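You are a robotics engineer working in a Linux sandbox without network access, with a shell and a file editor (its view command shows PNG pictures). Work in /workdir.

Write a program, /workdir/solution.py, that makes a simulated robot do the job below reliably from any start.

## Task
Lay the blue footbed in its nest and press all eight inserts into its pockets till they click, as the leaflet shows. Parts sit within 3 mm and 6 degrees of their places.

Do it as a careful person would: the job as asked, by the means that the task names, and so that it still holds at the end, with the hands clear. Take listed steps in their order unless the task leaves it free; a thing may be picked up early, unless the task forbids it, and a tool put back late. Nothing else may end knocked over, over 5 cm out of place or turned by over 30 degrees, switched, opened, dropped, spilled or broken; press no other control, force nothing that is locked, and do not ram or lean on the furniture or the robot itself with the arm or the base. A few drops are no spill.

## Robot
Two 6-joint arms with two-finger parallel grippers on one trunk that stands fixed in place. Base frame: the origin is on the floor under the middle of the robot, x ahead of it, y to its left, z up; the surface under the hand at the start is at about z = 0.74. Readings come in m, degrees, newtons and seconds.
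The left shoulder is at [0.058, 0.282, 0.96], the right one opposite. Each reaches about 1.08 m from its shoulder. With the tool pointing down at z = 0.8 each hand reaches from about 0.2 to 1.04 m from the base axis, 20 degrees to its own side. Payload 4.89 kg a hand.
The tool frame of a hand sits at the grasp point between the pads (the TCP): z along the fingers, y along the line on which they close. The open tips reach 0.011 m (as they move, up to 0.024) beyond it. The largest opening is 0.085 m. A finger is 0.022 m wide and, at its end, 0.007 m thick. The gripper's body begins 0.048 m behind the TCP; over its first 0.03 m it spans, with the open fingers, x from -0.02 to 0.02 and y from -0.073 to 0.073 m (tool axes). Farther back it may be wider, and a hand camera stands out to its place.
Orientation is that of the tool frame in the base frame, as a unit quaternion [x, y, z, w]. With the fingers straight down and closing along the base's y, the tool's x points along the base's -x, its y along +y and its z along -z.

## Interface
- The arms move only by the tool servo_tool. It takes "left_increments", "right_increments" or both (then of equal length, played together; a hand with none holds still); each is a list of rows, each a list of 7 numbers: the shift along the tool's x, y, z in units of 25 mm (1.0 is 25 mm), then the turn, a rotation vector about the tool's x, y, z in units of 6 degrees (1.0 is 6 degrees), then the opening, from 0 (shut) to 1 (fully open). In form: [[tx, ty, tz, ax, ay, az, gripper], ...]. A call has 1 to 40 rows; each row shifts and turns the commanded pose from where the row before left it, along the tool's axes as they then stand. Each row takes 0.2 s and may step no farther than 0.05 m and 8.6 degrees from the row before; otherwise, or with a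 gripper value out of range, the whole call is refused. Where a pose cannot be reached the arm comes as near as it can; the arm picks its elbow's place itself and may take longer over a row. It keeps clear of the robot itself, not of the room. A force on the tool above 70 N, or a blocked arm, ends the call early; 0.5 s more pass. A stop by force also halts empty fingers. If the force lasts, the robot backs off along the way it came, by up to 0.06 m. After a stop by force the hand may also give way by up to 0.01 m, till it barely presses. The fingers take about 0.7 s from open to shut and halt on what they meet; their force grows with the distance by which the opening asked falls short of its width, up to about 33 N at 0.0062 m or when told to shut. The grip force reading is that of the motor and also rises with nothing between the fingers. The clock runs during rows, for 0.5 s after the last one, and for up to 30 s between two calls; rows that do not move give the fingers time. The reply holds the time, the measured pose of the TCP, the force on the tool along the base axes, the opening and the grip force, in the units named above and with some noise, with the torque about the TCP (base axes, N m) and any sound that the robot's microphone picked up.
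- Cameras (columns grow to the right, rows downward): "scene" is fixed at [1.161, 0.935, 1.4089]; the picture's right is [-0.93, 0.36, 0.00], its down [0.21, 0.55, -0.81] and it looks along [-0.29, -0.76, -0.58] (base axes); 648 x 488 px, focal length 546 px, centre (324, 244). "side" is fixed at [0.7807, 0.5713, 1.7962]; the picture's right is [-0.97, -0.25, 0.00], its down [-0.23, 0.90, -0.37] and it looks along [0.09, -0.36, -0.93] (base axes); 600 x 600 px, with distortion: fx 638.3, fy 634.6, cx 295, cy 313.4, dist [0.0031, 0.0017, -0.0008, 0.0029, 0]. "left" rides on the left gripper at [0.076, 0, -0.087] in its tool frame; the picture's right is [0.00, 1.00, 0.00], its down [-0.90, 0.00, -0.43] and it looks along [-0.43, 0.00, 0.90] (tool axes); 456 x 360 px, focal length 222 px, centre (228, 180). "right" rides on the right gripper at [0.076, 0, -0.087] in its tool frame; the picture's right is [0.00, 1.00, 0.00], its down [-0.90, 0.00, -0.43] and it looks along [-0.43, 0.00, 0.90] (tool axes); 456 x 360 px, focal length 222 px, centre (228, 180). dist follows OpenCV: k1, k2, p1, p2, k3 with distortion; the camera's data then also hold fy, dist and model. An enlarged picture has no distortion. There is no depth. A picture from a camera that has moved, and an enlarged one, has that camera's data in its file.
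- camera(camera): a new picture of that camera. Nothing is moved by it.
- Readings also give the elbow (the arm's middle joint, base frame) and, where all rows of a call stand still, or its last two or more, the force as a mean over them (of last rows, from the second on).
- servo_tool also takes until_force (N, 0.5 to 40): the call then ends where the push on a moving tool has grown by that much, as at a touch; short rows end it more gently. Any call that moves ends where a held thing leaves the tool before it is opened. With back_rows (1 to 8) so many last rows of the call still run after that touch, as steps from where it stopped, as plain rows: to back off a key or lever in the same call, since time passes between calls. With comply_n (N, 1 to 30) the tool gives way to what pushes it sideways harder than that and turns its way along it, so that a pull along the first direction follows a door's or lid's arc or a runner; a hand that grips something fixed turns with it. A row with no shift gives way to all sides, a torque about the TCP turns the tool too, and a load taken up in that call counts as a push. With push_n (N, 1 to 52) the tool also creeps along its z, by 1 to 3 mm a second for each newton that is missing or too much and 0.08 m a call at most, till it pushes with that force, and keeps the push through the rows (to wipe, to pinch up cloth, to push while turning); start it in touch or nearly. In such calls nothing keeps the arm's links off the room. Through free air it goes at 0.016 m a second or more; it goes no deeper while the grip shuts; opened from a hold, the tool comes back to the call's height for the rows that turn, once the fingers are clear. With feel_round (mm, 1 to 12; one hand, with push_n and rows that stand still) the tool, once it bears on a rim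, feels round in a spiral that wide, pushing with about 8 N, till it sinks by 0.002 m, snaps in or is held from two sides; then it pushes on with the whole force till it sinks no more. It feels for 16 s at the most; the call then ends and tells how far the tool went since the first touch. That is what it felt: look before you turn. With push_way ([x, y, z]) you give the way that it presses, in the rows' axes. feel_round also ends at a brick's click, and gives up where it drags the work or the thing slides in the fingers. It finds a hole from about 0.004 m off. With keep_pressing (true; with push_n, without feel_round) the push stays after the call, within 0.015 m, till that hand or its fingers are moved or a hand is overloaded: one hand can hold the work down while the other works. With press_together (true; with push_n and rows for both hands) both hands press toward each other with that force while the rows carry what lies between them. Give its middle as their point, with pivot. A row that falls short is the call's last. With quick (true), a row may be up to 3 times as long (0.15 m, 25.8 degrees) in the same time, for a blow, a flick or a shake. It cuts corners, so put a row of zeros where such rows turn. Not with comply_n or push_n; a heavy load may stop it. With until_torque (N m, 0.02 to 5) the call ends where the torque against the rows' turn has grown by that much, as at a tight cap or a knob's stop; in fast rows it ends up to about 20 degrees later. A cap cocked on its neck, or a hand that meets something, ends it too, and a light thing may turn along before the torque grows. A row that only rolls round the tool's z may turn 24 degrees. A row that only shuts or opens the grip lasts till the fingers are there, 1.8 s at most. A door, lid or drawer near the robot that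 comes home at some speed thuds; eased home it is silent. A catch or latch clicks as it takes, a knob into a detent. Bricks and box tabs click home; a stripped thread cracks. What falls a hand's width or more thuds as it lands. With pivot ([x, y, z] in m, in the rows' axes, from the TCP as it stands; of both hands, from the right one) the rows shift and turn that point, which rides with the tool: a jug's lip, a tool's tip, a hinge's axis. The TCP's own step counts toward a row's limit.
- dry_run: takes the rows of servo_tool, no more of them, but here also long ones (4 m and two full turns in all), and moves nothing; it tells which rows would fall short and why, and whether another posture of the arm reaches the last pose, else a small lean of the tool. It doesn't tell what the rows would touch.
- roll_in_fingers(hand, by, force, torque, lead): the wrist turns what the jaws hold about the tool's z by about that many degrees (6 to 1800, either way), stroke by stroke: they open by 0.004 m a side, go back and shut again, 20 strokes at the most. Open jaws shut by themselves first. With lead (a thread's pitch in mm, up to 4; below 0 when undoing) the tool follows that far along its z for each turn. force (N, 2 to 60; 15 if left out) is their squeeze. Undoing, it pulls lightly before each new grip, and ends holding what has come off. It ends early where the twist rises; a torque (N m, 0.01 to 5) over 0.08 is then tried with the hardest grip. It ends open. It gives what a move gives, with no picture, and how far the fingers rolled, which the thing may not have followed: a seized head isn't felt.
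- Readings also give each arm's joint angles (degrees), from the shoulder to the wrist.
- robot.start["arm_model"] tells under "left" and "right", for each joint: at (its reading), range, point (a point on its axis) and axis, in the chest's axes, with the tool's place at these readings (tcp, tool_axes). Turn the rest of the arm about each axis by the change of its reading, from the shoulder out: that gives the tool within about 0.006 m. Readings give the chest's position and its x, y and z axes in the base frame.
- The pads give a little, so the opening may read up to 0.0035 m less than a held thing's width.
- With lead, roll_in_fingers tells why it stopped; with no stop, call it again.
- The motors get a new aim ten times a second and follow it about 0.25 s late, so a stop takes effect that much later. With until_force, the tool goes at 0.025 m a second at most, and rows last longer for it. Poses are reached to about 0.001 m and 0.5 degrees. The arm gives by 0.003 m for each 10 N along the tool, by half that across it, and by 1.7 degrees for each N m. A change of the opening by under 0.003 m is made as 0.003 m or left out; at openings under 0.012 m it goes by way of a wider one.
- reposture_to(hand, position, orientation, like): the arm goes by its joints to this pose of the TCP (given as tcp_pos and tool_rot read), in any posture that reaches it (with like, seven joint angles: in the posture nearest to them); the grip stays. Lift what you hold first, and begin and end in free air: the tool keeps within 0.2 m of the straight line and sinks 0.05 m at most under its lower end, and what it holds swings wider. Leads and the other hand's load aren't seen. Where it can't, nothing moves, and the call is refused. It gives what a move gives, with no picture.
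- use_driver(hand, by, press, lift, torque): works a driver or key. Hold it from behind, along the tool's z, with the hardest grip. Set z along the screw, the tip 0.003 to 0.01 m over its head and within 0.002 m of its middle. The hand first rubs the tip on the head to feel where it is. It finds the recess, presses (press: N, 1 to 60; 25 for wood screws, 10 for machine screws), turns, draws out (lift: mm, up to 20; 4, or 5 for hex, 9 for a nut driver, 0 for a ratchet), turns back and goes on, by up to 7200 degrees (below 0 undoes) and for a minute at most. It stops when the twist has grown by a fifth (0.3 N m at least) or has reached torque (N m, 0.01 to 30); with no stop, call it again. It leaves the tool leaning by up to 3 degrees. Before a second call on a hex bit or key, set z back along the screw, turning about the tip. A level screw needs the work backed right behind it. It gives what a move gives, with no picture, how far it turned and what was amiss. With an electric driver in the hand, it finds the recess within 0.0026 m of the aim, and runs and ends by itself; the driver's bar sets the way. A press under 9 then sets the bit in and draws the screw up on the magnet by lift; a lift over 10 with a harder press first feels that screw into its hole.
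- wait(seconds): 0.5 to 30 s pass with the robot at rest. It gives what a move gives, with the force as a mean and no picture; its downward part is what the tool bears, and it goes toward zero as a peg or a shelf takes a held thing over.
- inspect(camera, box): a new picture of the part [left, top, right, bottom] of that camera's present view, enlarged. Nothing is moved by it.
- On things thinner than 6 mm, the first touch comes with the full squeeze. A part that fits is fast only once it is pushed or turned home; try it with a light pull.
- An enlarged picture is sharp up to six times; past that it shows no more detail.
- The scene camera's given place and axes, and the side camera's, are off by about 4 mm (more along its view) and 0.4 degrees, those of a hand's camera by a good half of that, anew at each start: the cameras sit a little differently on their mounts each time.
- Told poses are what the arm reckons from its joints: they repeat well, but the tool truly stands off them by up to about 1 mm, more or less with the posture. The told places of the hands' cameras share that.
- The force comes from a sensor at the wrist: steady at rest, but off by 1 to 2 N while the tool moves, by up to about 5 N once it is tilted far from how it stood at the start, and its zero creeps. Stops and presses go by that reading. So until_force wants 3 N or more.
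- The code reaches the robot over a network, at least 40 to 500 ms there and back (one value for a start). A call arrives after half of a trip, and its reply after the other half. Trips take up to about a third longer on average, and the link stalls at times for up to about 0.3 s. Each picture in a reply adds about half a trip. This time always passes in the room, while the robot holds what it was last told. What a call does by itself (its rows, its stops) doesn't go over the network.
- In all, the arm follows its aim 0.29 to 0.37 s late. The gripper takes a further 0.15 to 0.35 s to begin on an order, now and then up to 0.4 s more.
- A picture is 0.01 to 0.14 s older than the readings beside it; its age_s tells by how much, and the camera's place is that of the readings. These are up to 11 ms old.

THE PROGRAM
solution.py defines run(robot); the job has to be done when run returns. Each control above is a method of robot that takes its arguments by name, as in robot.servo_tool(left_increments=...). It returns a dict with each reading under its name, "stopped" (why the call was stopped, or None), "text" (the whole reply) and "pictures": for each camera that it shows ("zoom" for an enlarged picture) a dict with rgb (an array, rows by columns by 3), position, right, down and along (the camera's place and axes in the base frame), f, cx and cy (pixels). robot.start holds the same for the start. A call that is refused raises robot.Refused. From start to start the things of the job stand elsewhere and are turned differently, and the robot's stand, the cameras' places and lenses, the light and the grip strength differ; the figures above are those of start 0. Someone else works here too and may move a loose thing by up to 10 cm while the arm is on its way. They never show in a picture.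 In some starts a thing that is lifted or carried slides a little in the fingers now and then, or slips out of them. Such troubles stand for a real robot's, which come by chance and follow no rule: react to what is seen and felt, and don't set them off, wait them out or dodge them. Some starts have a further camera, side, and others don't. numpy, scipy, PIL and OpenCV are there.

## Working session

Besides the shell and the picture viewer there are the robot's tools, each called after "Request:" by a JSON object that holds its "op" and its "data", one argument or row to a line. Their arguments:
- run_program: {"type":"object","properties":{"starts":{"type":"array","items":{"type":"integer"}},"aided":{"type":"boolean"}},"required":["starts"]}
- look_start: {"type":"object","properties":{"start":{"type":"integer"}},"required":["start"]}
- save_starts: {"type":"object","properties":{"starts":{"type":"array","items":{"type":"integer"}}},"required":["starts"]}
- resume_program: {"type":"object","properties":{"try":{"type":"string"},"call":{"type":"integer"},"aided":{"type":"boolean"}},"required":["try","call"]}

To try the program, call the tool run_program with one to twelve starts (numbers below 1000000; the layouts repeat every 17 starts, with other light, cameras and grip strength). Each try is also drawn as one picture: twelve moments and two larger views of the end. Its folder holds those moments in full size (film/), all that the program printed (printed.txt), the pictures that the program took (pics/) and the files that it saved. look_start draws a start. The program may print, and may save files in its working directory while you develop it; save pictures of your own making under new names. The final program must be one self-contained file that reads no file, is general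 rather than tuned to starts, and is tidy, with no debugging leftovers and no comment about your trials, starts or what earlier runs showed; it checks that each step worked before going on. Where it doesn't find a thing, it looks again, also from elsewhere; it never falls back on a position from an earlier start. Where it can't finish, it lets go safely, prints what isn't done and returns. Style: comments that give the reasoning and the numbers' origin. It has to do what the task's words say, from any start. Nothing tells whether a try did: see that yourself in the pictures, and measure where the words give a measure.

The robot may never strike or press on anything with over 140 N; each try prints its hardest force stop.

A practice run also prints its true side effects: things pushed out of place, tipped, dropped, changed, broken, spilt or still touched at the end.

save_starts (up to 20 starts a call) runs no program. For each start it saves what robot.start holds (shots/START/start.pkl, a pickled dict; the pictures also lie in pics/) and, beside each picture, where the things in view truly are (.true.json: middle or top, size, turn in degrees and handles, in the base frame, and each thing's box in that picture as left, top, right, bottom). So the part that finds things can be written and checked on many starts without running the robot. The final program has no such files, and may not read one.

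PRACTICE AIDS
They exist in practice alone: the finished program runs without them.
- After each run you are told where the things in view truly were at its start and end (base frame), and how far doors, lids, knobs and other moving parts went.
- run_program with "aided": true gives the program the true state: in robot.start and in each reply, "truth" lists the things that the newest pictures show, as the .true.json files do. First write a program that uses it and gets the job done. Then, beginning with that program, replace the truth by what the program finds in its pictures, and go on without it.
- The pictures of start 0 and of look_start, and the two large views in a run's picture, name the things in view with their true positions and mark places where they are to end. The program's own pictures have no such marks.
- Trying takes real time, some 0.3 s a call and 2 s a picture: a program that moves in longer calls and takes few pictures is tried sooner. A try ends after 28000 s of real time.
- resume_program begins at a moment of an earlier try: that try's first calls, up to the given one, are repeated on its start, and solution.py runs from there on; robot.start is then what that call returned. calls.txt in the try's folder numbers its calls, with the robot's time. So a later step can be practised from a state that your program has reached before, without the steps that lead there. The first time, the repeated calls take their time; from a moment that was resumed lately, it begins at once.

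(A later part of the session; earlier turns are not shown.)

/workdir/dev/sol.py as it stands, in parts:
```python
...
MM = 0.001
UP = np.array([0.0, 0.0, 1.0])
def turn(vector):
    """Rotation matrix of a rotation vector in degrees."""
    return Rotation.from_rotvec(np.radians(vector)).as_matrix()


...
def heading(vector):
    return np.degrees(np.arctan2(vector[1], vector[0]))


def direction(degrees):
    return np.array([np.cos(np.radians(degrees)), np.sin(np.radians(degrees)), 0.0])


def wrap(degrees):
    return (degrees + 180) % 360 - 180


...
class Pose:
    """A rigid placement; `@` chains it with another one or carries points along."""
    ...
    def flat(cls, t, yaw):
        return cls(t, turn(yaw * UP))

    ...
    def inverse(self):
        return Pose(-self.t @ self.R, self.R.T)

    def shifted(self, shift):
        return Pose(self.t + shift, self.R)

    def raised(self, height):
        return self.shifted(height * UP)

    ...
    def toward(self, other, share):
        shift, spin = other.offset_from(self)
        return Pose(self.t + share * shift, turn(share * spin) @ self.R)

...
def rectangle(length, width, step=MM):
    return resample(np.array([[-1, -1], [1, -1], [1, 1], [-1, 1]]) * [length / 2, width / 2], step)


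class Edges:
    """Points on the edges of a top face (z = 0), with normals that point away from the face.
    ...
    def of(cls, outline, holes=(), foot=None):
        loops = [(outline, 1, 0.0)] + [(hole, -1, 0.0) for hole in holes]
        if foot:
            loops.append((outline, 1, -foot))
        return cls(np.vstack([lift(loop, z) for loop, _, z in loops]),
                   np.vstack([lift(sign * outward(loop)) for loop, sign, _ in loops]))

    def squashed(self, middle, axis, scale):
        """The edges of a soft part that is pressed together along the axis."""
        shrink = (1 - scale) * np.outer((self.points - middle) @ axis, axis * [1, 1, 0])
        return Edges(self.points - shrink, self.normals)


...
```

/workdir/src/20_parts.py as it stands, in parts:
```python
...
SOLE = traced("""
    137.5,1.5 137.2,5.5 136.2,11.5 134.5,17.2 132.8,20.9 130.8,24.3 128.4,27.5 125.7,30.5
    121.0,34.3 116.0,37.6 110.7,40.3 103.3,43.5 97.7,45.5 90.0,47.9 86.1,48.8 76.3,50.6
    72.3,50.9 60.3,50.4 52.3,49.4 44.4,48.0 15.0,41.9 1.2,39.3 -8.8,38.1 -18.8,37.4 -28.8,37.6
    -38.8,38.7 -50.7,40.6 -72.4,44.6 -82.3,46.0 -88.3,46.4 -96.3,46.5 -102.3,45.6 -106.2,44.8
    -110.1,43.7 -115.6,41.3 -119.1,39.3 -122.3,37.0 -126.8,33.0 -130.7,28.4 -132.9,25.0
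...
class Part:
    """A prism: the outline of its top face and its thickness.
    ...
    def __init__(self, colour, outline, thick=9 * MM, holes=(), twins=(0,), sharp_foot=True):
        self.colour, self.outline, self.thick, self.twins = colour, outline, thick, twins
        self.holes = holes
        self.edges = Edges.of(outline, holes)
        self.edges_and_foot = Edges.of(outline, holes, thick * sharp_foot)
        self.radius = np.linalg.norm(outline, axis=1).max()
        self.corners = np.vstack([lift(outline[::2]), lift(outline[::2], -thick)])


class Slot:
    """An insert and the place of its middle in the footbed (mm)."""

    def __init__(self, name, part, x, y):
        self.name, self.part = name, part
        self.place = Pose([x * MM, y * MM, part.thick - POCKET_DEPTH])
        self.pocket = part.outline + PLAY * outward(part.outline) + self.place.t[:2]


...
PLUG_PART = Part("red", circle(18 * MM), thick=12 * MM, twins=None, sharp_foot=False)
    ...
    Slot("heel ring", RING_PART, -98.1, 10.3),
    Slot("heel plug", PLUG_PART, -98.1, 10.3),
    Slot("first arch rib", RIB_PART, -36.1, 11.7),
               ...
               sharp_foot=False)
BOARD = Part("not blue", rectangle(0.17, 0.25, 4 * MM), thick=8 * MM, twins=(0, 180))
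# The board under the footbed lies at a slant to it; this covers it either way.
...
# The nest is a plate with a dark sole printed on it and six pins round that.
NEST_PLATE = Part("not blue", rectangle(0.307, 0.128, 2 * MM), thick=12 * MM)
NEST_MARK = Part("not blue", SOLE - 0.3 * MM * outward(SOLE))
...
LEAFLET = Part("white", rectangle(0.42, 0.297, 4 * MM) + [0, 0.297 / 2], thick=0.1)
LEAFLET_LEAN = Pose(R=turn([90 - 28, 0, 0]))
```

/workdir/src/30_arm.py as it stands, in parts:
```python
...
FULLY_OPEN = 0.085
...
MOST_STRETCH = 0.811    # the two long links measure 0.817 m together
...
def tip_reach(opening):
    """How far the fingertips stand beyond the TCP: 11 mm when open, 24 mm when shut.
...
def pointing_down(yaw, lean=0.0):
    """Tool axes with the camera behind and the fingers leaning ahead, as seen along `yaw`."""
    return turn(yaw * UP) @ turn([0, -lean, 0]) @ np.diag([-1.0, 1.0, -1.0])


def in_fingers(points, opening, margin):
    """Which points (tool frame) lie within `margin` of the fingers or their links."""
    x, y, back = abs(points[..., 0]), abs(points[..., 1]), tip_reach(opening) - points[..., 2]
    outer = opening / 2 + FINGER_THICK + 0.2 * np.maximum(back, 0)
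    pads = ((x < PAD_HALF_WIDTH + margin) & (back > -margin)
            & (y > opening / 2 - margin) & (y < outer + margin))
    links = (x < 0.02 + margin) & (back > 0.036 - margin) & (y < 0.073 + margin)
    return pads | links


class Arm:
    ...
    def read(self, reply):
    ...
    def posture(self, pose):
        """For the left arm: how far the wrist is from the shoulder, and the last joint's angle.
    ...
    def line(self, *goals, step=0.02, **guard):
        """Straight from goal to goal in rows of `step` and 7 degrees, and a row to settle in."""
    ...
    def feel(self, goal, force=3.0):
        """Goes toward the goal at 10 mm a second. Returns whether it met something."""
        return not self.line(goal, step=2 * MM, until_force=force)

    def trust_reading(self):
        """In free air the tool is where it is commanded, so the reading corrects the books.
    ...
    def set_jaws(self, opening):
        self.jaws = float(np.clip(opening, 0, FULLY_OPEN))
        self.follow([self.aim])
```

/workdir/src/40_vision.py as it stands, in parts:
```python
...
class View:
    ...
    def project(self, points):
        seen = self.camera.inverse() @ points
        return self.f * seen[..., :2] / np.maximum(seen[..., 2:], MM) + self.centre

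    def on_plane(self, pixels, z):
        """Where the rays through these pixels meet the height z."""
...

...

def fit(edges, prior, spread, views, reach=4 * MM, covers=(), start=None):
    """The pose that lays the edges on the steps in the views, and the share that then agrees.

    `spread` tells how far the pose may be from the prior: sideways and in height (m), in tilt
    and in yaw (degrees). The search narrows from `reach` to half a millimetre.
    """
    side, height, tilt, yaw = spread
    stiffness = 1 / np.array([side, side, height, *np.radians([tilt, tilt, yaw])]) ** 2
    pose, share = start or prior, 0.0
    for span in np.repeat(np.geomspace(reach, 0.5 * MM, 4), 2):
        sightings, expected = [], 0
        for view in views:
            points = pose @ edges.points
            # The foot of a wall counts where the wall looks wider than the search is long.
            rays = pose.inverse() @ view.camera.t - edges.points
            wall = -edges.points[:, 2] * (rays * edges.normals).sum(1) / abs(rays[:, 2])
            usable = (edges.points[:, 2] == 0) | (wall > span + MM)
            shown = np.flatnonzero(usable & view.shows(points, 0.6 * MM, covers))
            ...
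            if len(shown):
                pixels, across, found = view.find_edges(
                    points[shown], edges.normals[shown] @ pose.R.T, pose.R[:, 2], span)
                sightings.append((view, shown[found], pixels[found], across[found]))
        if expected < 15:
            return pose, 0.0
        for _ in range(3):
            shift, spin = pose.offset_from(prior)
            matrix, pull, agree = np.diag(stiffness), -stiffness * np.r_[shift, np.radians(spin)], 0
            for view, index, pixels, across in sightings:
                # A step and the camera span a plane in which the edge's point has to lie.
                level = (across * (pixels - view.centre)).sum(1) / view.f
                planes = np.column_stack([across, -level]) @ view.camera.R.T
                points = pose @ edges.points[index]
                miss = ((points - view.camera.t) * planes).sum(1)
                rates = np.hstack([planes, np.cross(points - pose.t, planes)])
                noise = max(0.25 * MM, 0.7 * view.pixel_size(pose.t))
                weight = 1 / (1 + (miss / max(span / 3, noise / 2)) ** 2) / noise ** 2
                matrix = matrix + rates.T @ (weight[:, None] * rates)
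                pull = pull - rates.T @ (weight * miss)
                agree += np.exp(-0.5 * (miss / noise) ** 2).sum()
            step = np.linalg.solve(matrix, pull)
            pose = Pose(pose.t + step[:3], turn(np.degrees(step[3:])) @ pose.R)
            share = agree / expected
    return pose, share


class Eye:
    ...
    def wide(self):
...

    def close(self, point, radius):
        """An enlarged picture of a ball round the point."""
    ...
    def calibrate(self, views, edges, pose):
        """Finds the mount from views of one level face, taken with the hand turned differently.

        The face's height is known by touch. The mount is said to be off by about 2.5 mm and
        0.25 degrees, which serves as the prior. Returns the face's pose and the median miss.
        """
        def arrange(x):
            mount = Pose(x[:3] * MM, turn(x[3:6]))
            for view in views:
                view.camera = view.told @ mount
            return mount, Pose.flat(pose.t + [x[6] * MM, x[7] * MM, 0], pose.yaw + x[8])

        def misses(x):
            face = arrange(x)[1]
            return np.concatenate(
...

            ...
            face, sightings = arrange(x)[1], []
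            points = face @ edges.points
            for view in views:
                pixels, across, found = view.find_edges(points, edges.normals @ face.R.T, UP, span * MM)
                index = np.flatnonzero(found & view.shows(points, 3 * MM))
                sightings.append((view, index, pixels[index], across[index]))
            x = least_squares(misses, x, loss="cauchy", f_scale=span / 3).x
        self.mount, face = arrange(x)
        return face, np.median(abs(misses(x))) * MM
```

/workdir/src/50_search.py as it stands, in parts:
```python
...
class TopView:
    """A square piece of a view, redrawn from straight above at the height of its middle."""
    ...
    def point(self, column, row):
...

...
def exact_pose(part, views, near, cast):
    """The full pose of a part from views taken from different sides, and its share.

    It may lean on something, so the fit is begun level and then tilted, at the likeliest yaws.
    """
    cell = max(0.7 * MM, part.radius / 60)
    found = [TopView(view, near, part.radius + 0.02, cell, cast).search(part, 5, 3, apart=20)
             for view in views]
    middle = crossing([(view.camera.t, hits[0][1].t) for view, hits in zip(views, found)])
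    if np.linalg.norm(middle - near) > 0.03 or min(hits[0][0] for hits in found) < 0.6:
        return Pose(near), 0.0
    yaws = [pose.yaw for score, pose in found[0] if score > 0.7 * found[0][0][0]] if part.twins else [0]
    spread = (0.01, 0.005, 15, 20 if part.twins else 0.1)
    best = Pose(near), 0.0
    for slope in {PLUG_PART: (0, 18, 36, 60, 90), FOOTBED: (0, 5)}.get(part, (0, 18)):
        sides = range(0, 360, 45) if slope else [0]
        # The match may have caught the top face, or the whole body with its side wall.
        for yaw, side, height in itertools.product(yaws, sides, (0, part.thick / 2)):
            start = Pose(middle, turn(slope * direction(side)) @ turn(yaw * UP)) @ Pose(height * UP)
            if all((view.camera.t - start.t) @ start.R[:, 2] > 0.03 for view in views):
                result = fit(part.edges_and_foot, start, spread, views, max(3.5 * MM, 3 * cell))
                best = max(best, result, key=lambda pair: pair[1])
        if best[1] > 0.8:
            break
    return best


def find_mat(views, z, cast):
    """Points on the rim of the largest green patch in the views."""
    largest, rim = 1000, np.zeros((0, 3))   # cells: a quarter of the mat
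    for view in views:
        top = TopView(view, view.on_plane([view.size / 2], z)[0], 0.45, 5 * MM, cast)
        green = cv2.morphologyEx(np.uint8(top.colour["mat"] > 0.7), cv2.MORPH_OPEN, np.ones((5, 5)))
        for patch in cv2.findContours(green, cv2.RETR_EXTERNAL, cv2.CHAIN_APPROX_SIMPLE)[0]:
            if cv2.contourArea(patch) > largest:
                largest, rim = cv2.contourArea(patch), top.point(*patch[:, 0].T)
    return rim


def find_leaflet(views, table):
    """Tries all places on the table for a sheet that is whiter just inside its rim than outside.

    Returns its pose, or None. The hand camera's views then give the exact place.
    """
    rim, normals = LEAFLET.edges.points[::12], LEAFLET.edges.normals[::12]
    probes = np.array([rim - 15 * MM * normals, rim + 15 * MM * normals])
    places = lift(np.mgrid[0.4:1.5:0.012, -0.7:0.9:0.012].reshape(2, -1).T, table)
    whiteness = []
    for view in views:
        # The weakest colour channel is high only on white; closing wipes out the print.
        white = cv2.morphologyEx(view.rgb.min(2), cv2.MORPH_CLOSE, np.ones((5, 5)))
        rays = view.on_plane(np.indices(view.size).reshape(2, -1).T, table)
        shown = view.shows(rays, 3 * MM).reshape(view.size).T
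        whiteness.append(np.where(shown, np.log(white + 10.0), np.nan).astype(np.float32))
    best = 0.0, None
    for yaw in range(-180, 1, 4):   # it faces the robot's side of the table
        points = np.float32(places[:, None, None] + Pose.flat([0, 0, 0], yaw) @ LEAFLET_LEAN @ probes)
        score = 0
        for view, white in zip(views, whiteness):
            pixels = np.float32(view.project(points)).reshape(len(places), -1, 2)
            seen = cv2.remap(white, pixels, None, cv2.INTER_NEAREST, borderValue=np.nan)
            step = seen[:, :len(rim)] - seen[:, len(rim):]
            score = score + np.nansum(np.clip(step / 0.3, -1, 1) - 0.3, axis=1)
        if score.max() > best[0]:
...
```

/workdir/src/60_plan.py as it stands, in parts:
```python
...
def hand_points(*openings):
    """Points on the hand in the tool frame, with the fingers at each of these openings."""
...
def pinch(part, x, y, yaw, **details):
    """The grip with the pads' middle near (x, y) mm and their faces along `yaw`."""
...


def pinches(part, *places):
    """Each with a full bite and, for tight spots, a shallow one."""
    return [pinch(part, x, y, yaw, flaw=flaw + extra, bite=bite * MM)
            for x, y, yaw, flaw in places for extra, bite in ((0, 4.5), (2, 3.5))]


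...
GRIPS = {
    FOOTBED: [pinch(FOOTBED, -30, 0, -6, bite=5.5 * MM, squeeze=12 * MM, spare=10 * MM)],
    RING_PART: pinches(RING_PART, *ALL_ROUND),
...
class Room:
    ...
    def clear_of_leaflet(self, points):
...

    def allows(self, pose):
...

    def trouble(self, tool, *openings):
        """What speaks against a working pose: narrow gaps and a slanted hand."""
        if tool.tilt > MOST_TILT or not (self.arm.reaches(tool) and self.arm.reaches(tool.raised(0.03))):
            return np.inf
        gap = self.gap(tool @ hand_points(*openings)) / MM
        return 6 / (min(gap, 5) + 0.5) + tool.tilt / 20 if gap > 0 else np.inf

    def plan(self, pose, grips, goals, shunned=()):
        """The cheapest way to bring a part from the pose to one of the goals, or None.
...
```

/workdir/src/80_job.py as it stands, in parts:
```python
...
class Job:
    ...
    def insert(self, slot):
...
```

```bash
cd /workdir && cp -r src src_v1 && python3 - <<'E'
import re
def sub(path, old, new, count=1):
    s=open(path).read(); assert s.count(old)>=1,(path,old); assert count!=1 or s.count(old)==1,(path,old,s.count(old)); open(path,'w').write(s.replace(old,new))

# ---- parts
p='src/20_parts.py'
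sub(p,'''    """An insert and the place of its middle in the footbed (mm)."""

    def __init__(self, name, part, x, y):
        self.name, self.part = name, part
''','''    """An insert, the place of its middle in the footbed, and the height of its pocket's rim (mm)."""

    def __init__(self, name, part, x, y, rim=0):
        self.name, self.part, self.rim = name, part, rim * MM
''')
sub(p,'Slot("heel plug", PLUG_PART, -98.1, 10.3),','Slot("heel plug", PLUG_PART, -98.1, 10.3, rim=3),   # its pocket is the hole in the ring')
sub(p,'rectangle(0.307, 0.128, 2 * MM)','rectangle(0.306, 0.127, 2 * MM)')
sub(p,'''BOARD = Part("not blue"''','''FOOTBED.sure_edges = Edges.of(SOLE)     # inserts may hide its pockets
BOARD = Part("not blue"''')
sub(p,'''        self.edges_and_foot = Edges.of(outline, holes, thick * sharp_foot)''','''        self.sure_edges = Edges.of(outline, holes, thick * sharp_foot)''')
for f in ('src/50_search.py','src/70_hand.py'): sub(f,'edges_and_foot','sure_edges',0)

# ---- vision
p='src/40_vision.py'
sub(p,'''def fit(edges, prior, spread, views, reach=4 * MM, covers=(), start=None):
    """The pose that lays the edges on the steps in the views, and the share that then agrees.

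    `spread` tells how far the pose may be from the prior: sideways and in height (m), in tilt
    and in yaw (degrees). The search narrows from `reach` to half a millimetre.
    """
    side, height, tilt, yaw = spread
    stiffness = 1 / np.array([side, side, height, *np.radians([tilt, tilt, yaw])]) ** 2
    pose, share = start or prior, 0.0
''','''def within(side, height, tilt, yaw, axes=np.eye(3)):
    """The stiffness that holds a fit within so many millimetres and degrees of its prior.

    `side` and `tilt` may each be a pair, for the first two of the axes.
    """
    spreads = np.r_[MM * np.r_[np.broadcast_to(side, 2), height], np.radians([*np.broadcast_to(tilt, 2), yaw])]
    scaled = np.kron(np.eye(2), axes) / spreads
    return scaled @ scaled.T


def fit(edges, prior, stiffness, views, reach=4 * MM, covers=()):
    """The pose that lays the edges on the steps in the views, and the share that then agrees.

    The search narrows from `reach` to half a millimetre.
    """
    pose, share = prior, 0.0
''')
sub(p,'''            matrix, pull, agree = np.diag(stiffness), -stiffness * np.r_[shift, np.radians(spin)], 0
''','''            matrix, pull, agree = stiffness, -stiffness @ np.r_[shift, np.radians(spin)], 0
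''')
sub(p,'''                weight = 1 / (1 + (miss / max(span / 3, noise / 2)) ** 2) / noise ** 2
''','''                # Light shifts a whole stretch of an edge alike, so a dozen points count as one.
                weight = 1 / (1 + (miss / max(span / 3, noise / 2)) ** 2) / (12 * noise ** 2)
''')
sub(p,'''        The face's height is known by touch. The mount is said to be off by about 2.5 mm and
        0.25 degrees, which serves as the prior. Returns the face's pose and the median miss.
''','''        The face's height is known by touch. The mount is said to be off by about 2.5 mm and
        0.25 degrees, which serves as the prior. Returns the face's pose.
''')
sub(p,'''        return face, np.median(abs(misses(x))) * MM''','''        return face''')

# ---- search
p='src/50_search.py'
sub(p,'spread = (0.01, 0.005, 15, 20 if part.twins else 0.1)','stiffness = within(10, 5, 15, 20 if part.twins else 0.1)')
sub(p,'start, spread, views','start, stiffness, views')
s=open(p).read()
a=s.index('def find_mat(');b=s.index('def find_leaflet(')
s=s[:a]+'''def find_patch(views, colour, z, cast):
    """Points on the rim of the largest patch of that colour, if it is larger than any insert."""
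    largest, rim = 150, np.zeros((0, 3))    # cells of 5 mm; the largest insert covers 85
    for view in views:
        top = TopView(view, view.on_plane([view.size / 2], z)[0], 0.45, 5 * MM, cast)
        mask = cv2.morphologyEx(np.uint8(top.colour[colour] > 0.7), cv2.MORPH_OPEN, np.ones((5, 5)))
        for patch in cv2.findContours(mask, cv2.RETR_EXTERNAL, cv2.CHAIN_APPROX_SIMPLE)[0]:
            if cv2.contourArea(patch) > largest:
                largest, rim = cv2.contourArea(patch), top.point(*cv2.convexHull(patch)[:, 0].T)
    return rim


'''+s[b:]
a=s.index('    best = 0.0, None\n    for yaw in range(-180')
s=s[:a]+'''    candidates = []
    for yaw in range(-180, 1, 4):   # it faces the robot's side of the table
        points = np.float32(places[:, None, None] + Pose.flat([0, 0, 0], yaw) @ LEAFLET_LEAN @ probes)
        score = 0
        for view, white in zip(views, whiteness):
            pixels = np.float32(view.project(points)).reshape(len(places), -1, 2)
            seen = cv2.remap(white, pixels, None, cv2.INTER_NEAREST, borderValue=np.nan)
            step = seen[:, :len(rim)] - seen[:, len(rim):]
            score = score + np.nansum(np.clip(step / 0.3, -1, 1) - 0.3, axis=1)
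        candidates.append((score.max(), Pose.flat(places[score.argmax()], yaw) @ LEAFLET_LEAN))
    # The print makes edges inside the sheet, so the search runs from outside inward.
    edges = Edges(LEAFLET.edges.points, -LEAFLET.edges.normals)
    return max((fit(edges, pose, within(20, 2, 0.5, 3), views, 15 * MM)
                for _, pose in sorted(candidates, key=lambda hit: -hit[0])[:3]), key=lambda result: result[1])
'''
s=s.replace("    Returns its pose, or None. The hand camera's views then give the exact place.\n","    Returns its pose, and the share of its rim that agrees.\n")
open(p,'w').write(s)

# ---- plan
p='src/60_plan.py'
sub(p,'''    """Each with a full bite and, for tight spots, a shallow one."""
    return [pinch(part, x, y, yaw, flaw=flaw + extra, bite=bite * MM)
            for x, y, yaw, flaw in places for extra, bite in ((0, 4.5), (2, 3.5))]
''','''    return [pinch(part, x, y, yaw, flaw=flaw) for x, y, yaw, flaw in places]
''')
sub(p,'bite=5.5 * MM, squeeze=12 * MM','bite=5.5 * MM, squeeze=15 * MM')
sub(p,'''        """What speaks against a working pose: narrow gaps and a slanted hand."""''','''        """What speaks against a working pose: narrow gaps, a slanted hand, a nearly straight arm."""''')
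sub(p,'''        return 6 / (min(gap, 5) + 0.5) + tool.tilt / 20 if gap > 0 else np.inf
''','''        stretch = max(self.arm.posture(tool)[0] - 0.795, 0) / MM
        return 6 / (min(gap, 5) + 0.5) + tool.tilt / 20 + stretch / 10 if gap > 0 else np.inf
''')
E
cat > src/70_hand.py <<'E'


# ---------------------------------------------------------------------------------- handling
CRUISE = 0.04   # over the table: the tallest things on it, a seated plug or a leaning rib, reach 0.03


class Setback(Exception):
    """A step didn't work out; it is begun again from a fresh look."""


class Hand:
    """Moves the left hand about the room, takes parts and puts them down."""

    def __init__(self, arm, eye, room):
        self.arm, self.eye, self.room = arm, eye, room
        self.part = self.grip = None    # the load
        self.held = self.origin = None  # its pose in the tool frame, and where it was taken

    def points(self):
        points = hand_points(self.arm.jaws)
        return np.vstack([points, self.held @ self.part.corners]) if self.part else points

    def aloft(self, pose):
        """The pose, raised if need be until the hand and its load pass over everything."""
        return pose.raised(max(0.0, self.room.table + CRUISE - (pose @ self.points())[:, 2].min()))

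    def within_bounds(self, pose):
        """The pose, drawn toward the shoulder until it is in reach and clear of the leaflet."""
        pose = self.aloft(pose)
        for _ in range(50):
            if self.arm.posture(pose)[0] < MOST_STRETCH and self.room.clear_of_leaflet(pose @ self.points()):
                break
            pose = pose.shifted(5 * MM * direction(heading(self.arm.base - pose.t)))
        return pose

    def move(self, *goals, step=0.02):
        if not self.arm.line(*goals, step=step):
            raise Setback(f"the move was cut short ({self.arm.stopped})")

    def travel(self, goal):
        """Up, and across to above the goal; the wrist turns the way that its last joint allows."""
        arm = self.arm
        start, end = self.aloft(arm.aim), self.aloft(goal)
        roll = arm.posture(end)[1] - arm.posture(start)[1]
        spin = roll + wrap(end.yaw - start.yaw - roll)
        unspun = Pose(end.t, turn(-spin * UP) @ end.R)
        step = 0.03 if self.part else 0.045
        count = int(max(np.linalg.norm(end.t - start.t) / (0.9 * step), abs(spin) / 6.5)) + 1
        # Standing for a row at the top keeps the lagging arm from cutting the corner.
        way = [start, start] if start.t[2] > arm.aim.t[2] + MM else []
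        for share in np.arange(1, count) / count:
            pose = start.toward(unspun, share)
            way.append(self.within_bounds(Pose(pose.t, turn(share * spin * UP) @ pose.R)))
        self.move(*way, end, step=step)
        arm.trust_reading()
        if np.linalg.norm(arm.pose.t - end.t) > 2 * MM:
            self.move(end)
        if self.part:
            self.check_load()

    def look_from(self, point, distance, side):
        """Brings the camera to that distance from the point, turned by `side` degrees round it.

        Far points are looked at with the hand leaning outward, which reaches farther.
        """
        yaw = heading(point - self.arm.base) + 8 + side
        for lean in range(0, 36, 5):
            R = pointing_down(yaw, lean)
            camera = Pose(R=R) @ self.eye.in_tool
            pose = Pose(point - distance * camera.R[:, 2] - camera.t, R)
            if self.room.allows(pose):
                break
        self.arm.jaws = FULLY_OPEN
        self.travel(self.within_bounds(pose))

    def picture(self, part, pose, margin=0.015):
        return self.eye.wide() if part.radius > 0.1 else self.eye.close(pose.t, part.radius + margin)

    def take(self, part, pose, plan):
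        """Takes the part, after a last look from just above it: it may have been moved."""
        arm, grip = self.arm, plan.grip
        arm.jaws = grip.open
        self.travel(pose @ Pose(0.025 * UP) @ plan.hold)
        seen, share = fit(part.sure_edges, pose, within(3, 0.2, 0.2, 3 if part.twins else 0.01),
                          [self.picture(part, pose)], 3 * MM)
        if share < 0.5:
            raise Setback("it is no longer where it was seen")
        tool = seen @ plan.hold
        self.move(seen @ Pose(0.012 * UP) @ plan.hold)
        if arm.feel(tool, force=4) and np.linalg.norm(arm.pose.t - tool.t) > 1.5 * MM:
            raise Setback("a finger met something on the way down")
        arm.set_jaws(grip.shut)
        if not arm.gripping:
            raise Setback("the fingers closed on nothing")
        # Closing centres the part between the pads.
        held = arm.pose.inverse() @ seen
        self.part, self.grip, self.origin = part, grip, seen
        self.held = held.shifted([0, -(held @ grip.place.t)[1], 0])
        self.move(self.aloft(arm.aim), step=0.008)
        self.check_load()

    def check_load(self):
        if not self.arm.gripping:
            raise Setback("it slipped out of the fingers")

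    def measure_load(self, view):
        """Updates the load's pose in the fingers, and returns its corners in the room.

        It is squashed to about the opening. The pads keep it centred and square between them,
        but it may have slid along them or swung about the closing line: a little, or else a lot.
        """
        part, to_part = self.part, self.held.inverse()
        scales = np.unique(np.minimum((self.arm.opening + MM * np.arange(-1.5, 3)) / self.grip.width, 1))
        shapes = [part.sure_edges.squashed(to_part.t, to_part.R[:, 1], scale) for scale in scales]
        expected = view.tool @ self.held
        axes, yaw = expected.R @ self.grip.place.R, 2 if part.twins else 0.01
        for stiffness, reach in ((within((2, 0.4), 0.3, (0.5, 1.5), yaw, axes), 3 * MM),
                                 (within((6, 0.6), 2, (2, 10), 3 * yaw, axes), 8 * MM)):
            pose, share = max((fit(shape, expected, stiffness, [view], reach) for shape in shapes),
                              key=lambda result: result[1])
            if share > 0.6:
                break
        if share < 0.45:
            raise Setback("its place in the fingers can't be made out")
        self.held = view.tool.inverse() @ pose
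        return pose @ part.corners

    def tool_for(self, goal):
        return goal @ self.held.inverse()

    def lower(self, goal):
        """Lowers the load to the goal, feeling for the last part. Returns by how much it fell short."""
        tool = self.tool_for(goal)
        self.move(tool.raised(0.012))
        self.arm.feel(tool)
        self.check_load()
        return (self.arm.pose @ self.held).t[2] - goal.t[2]

    def let_go(self):
        """Opens a little, so as not to brush the neighbours, and rises. Returns the part's pose."""
        pose = self.arm.pose @ self.held
        self.arm.set_jaws(self.grip.loose)
        self.part = None
        self.move(self.aloft(self.arm.aim.raised(0.02)))
        return pose

    def set_down(self, goal):
        self.travel(self.tool_for(goal))
        self.lower(goal.raised(-MM))
        return self.let_go()

    def touch(self, point):
        """Comes down on the point with shut fingers. Returns its height as felt."""
        self.arm.jaws = 0.0
        tools = [fingertips_on(point, heading(point - self.arm.base), lean, 0.0) for lean in range(0, 30, 2)]
        tool = next(filter(self.room.allows, tools), tools[-1])
        self.travel(tool)
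        self.move(tool.raised(0.012))
        if not self.arm.feel(tool.raised(-0.012)):
            raise Setback("there was nothing to touch")
        return point[2] + self.arm.pose.t[2] - tool.t[2]
E
python3 - <<'E'
p='/workdir/src/30_arm.py'
s=open(p).read()
s=s.replace('''def in_fingers(''','''def fingertips_on(point, yaw, lean, opening):
    """The tool's pose with the fingertips on the point; leaning fingers bear on their low edge."""
    R = pointing_down(yaw, lean)
    return Pose(point - R @ [min(lean, 4) * 2.5 * MM, 0, tip_reach(opening)], R)


def in_fingers(''')
open(p,'w').write(s)
E
grep -n "touch\|def press" -A0 src_v1/80_job.py
```

```text
156:        height = self.hand.touch(mark.t, tool.at_height(mark.t[2] + tip_reach(0)))
--
313:    def press(self, slot):Traceback (most recent call last):
  File "<stdin>", line 18, in <module>
  File "<stdin>", line 3, in sub
AssertionError: ('src/20_parts.py', 'BOARD = Part("not blue"', 2)
```

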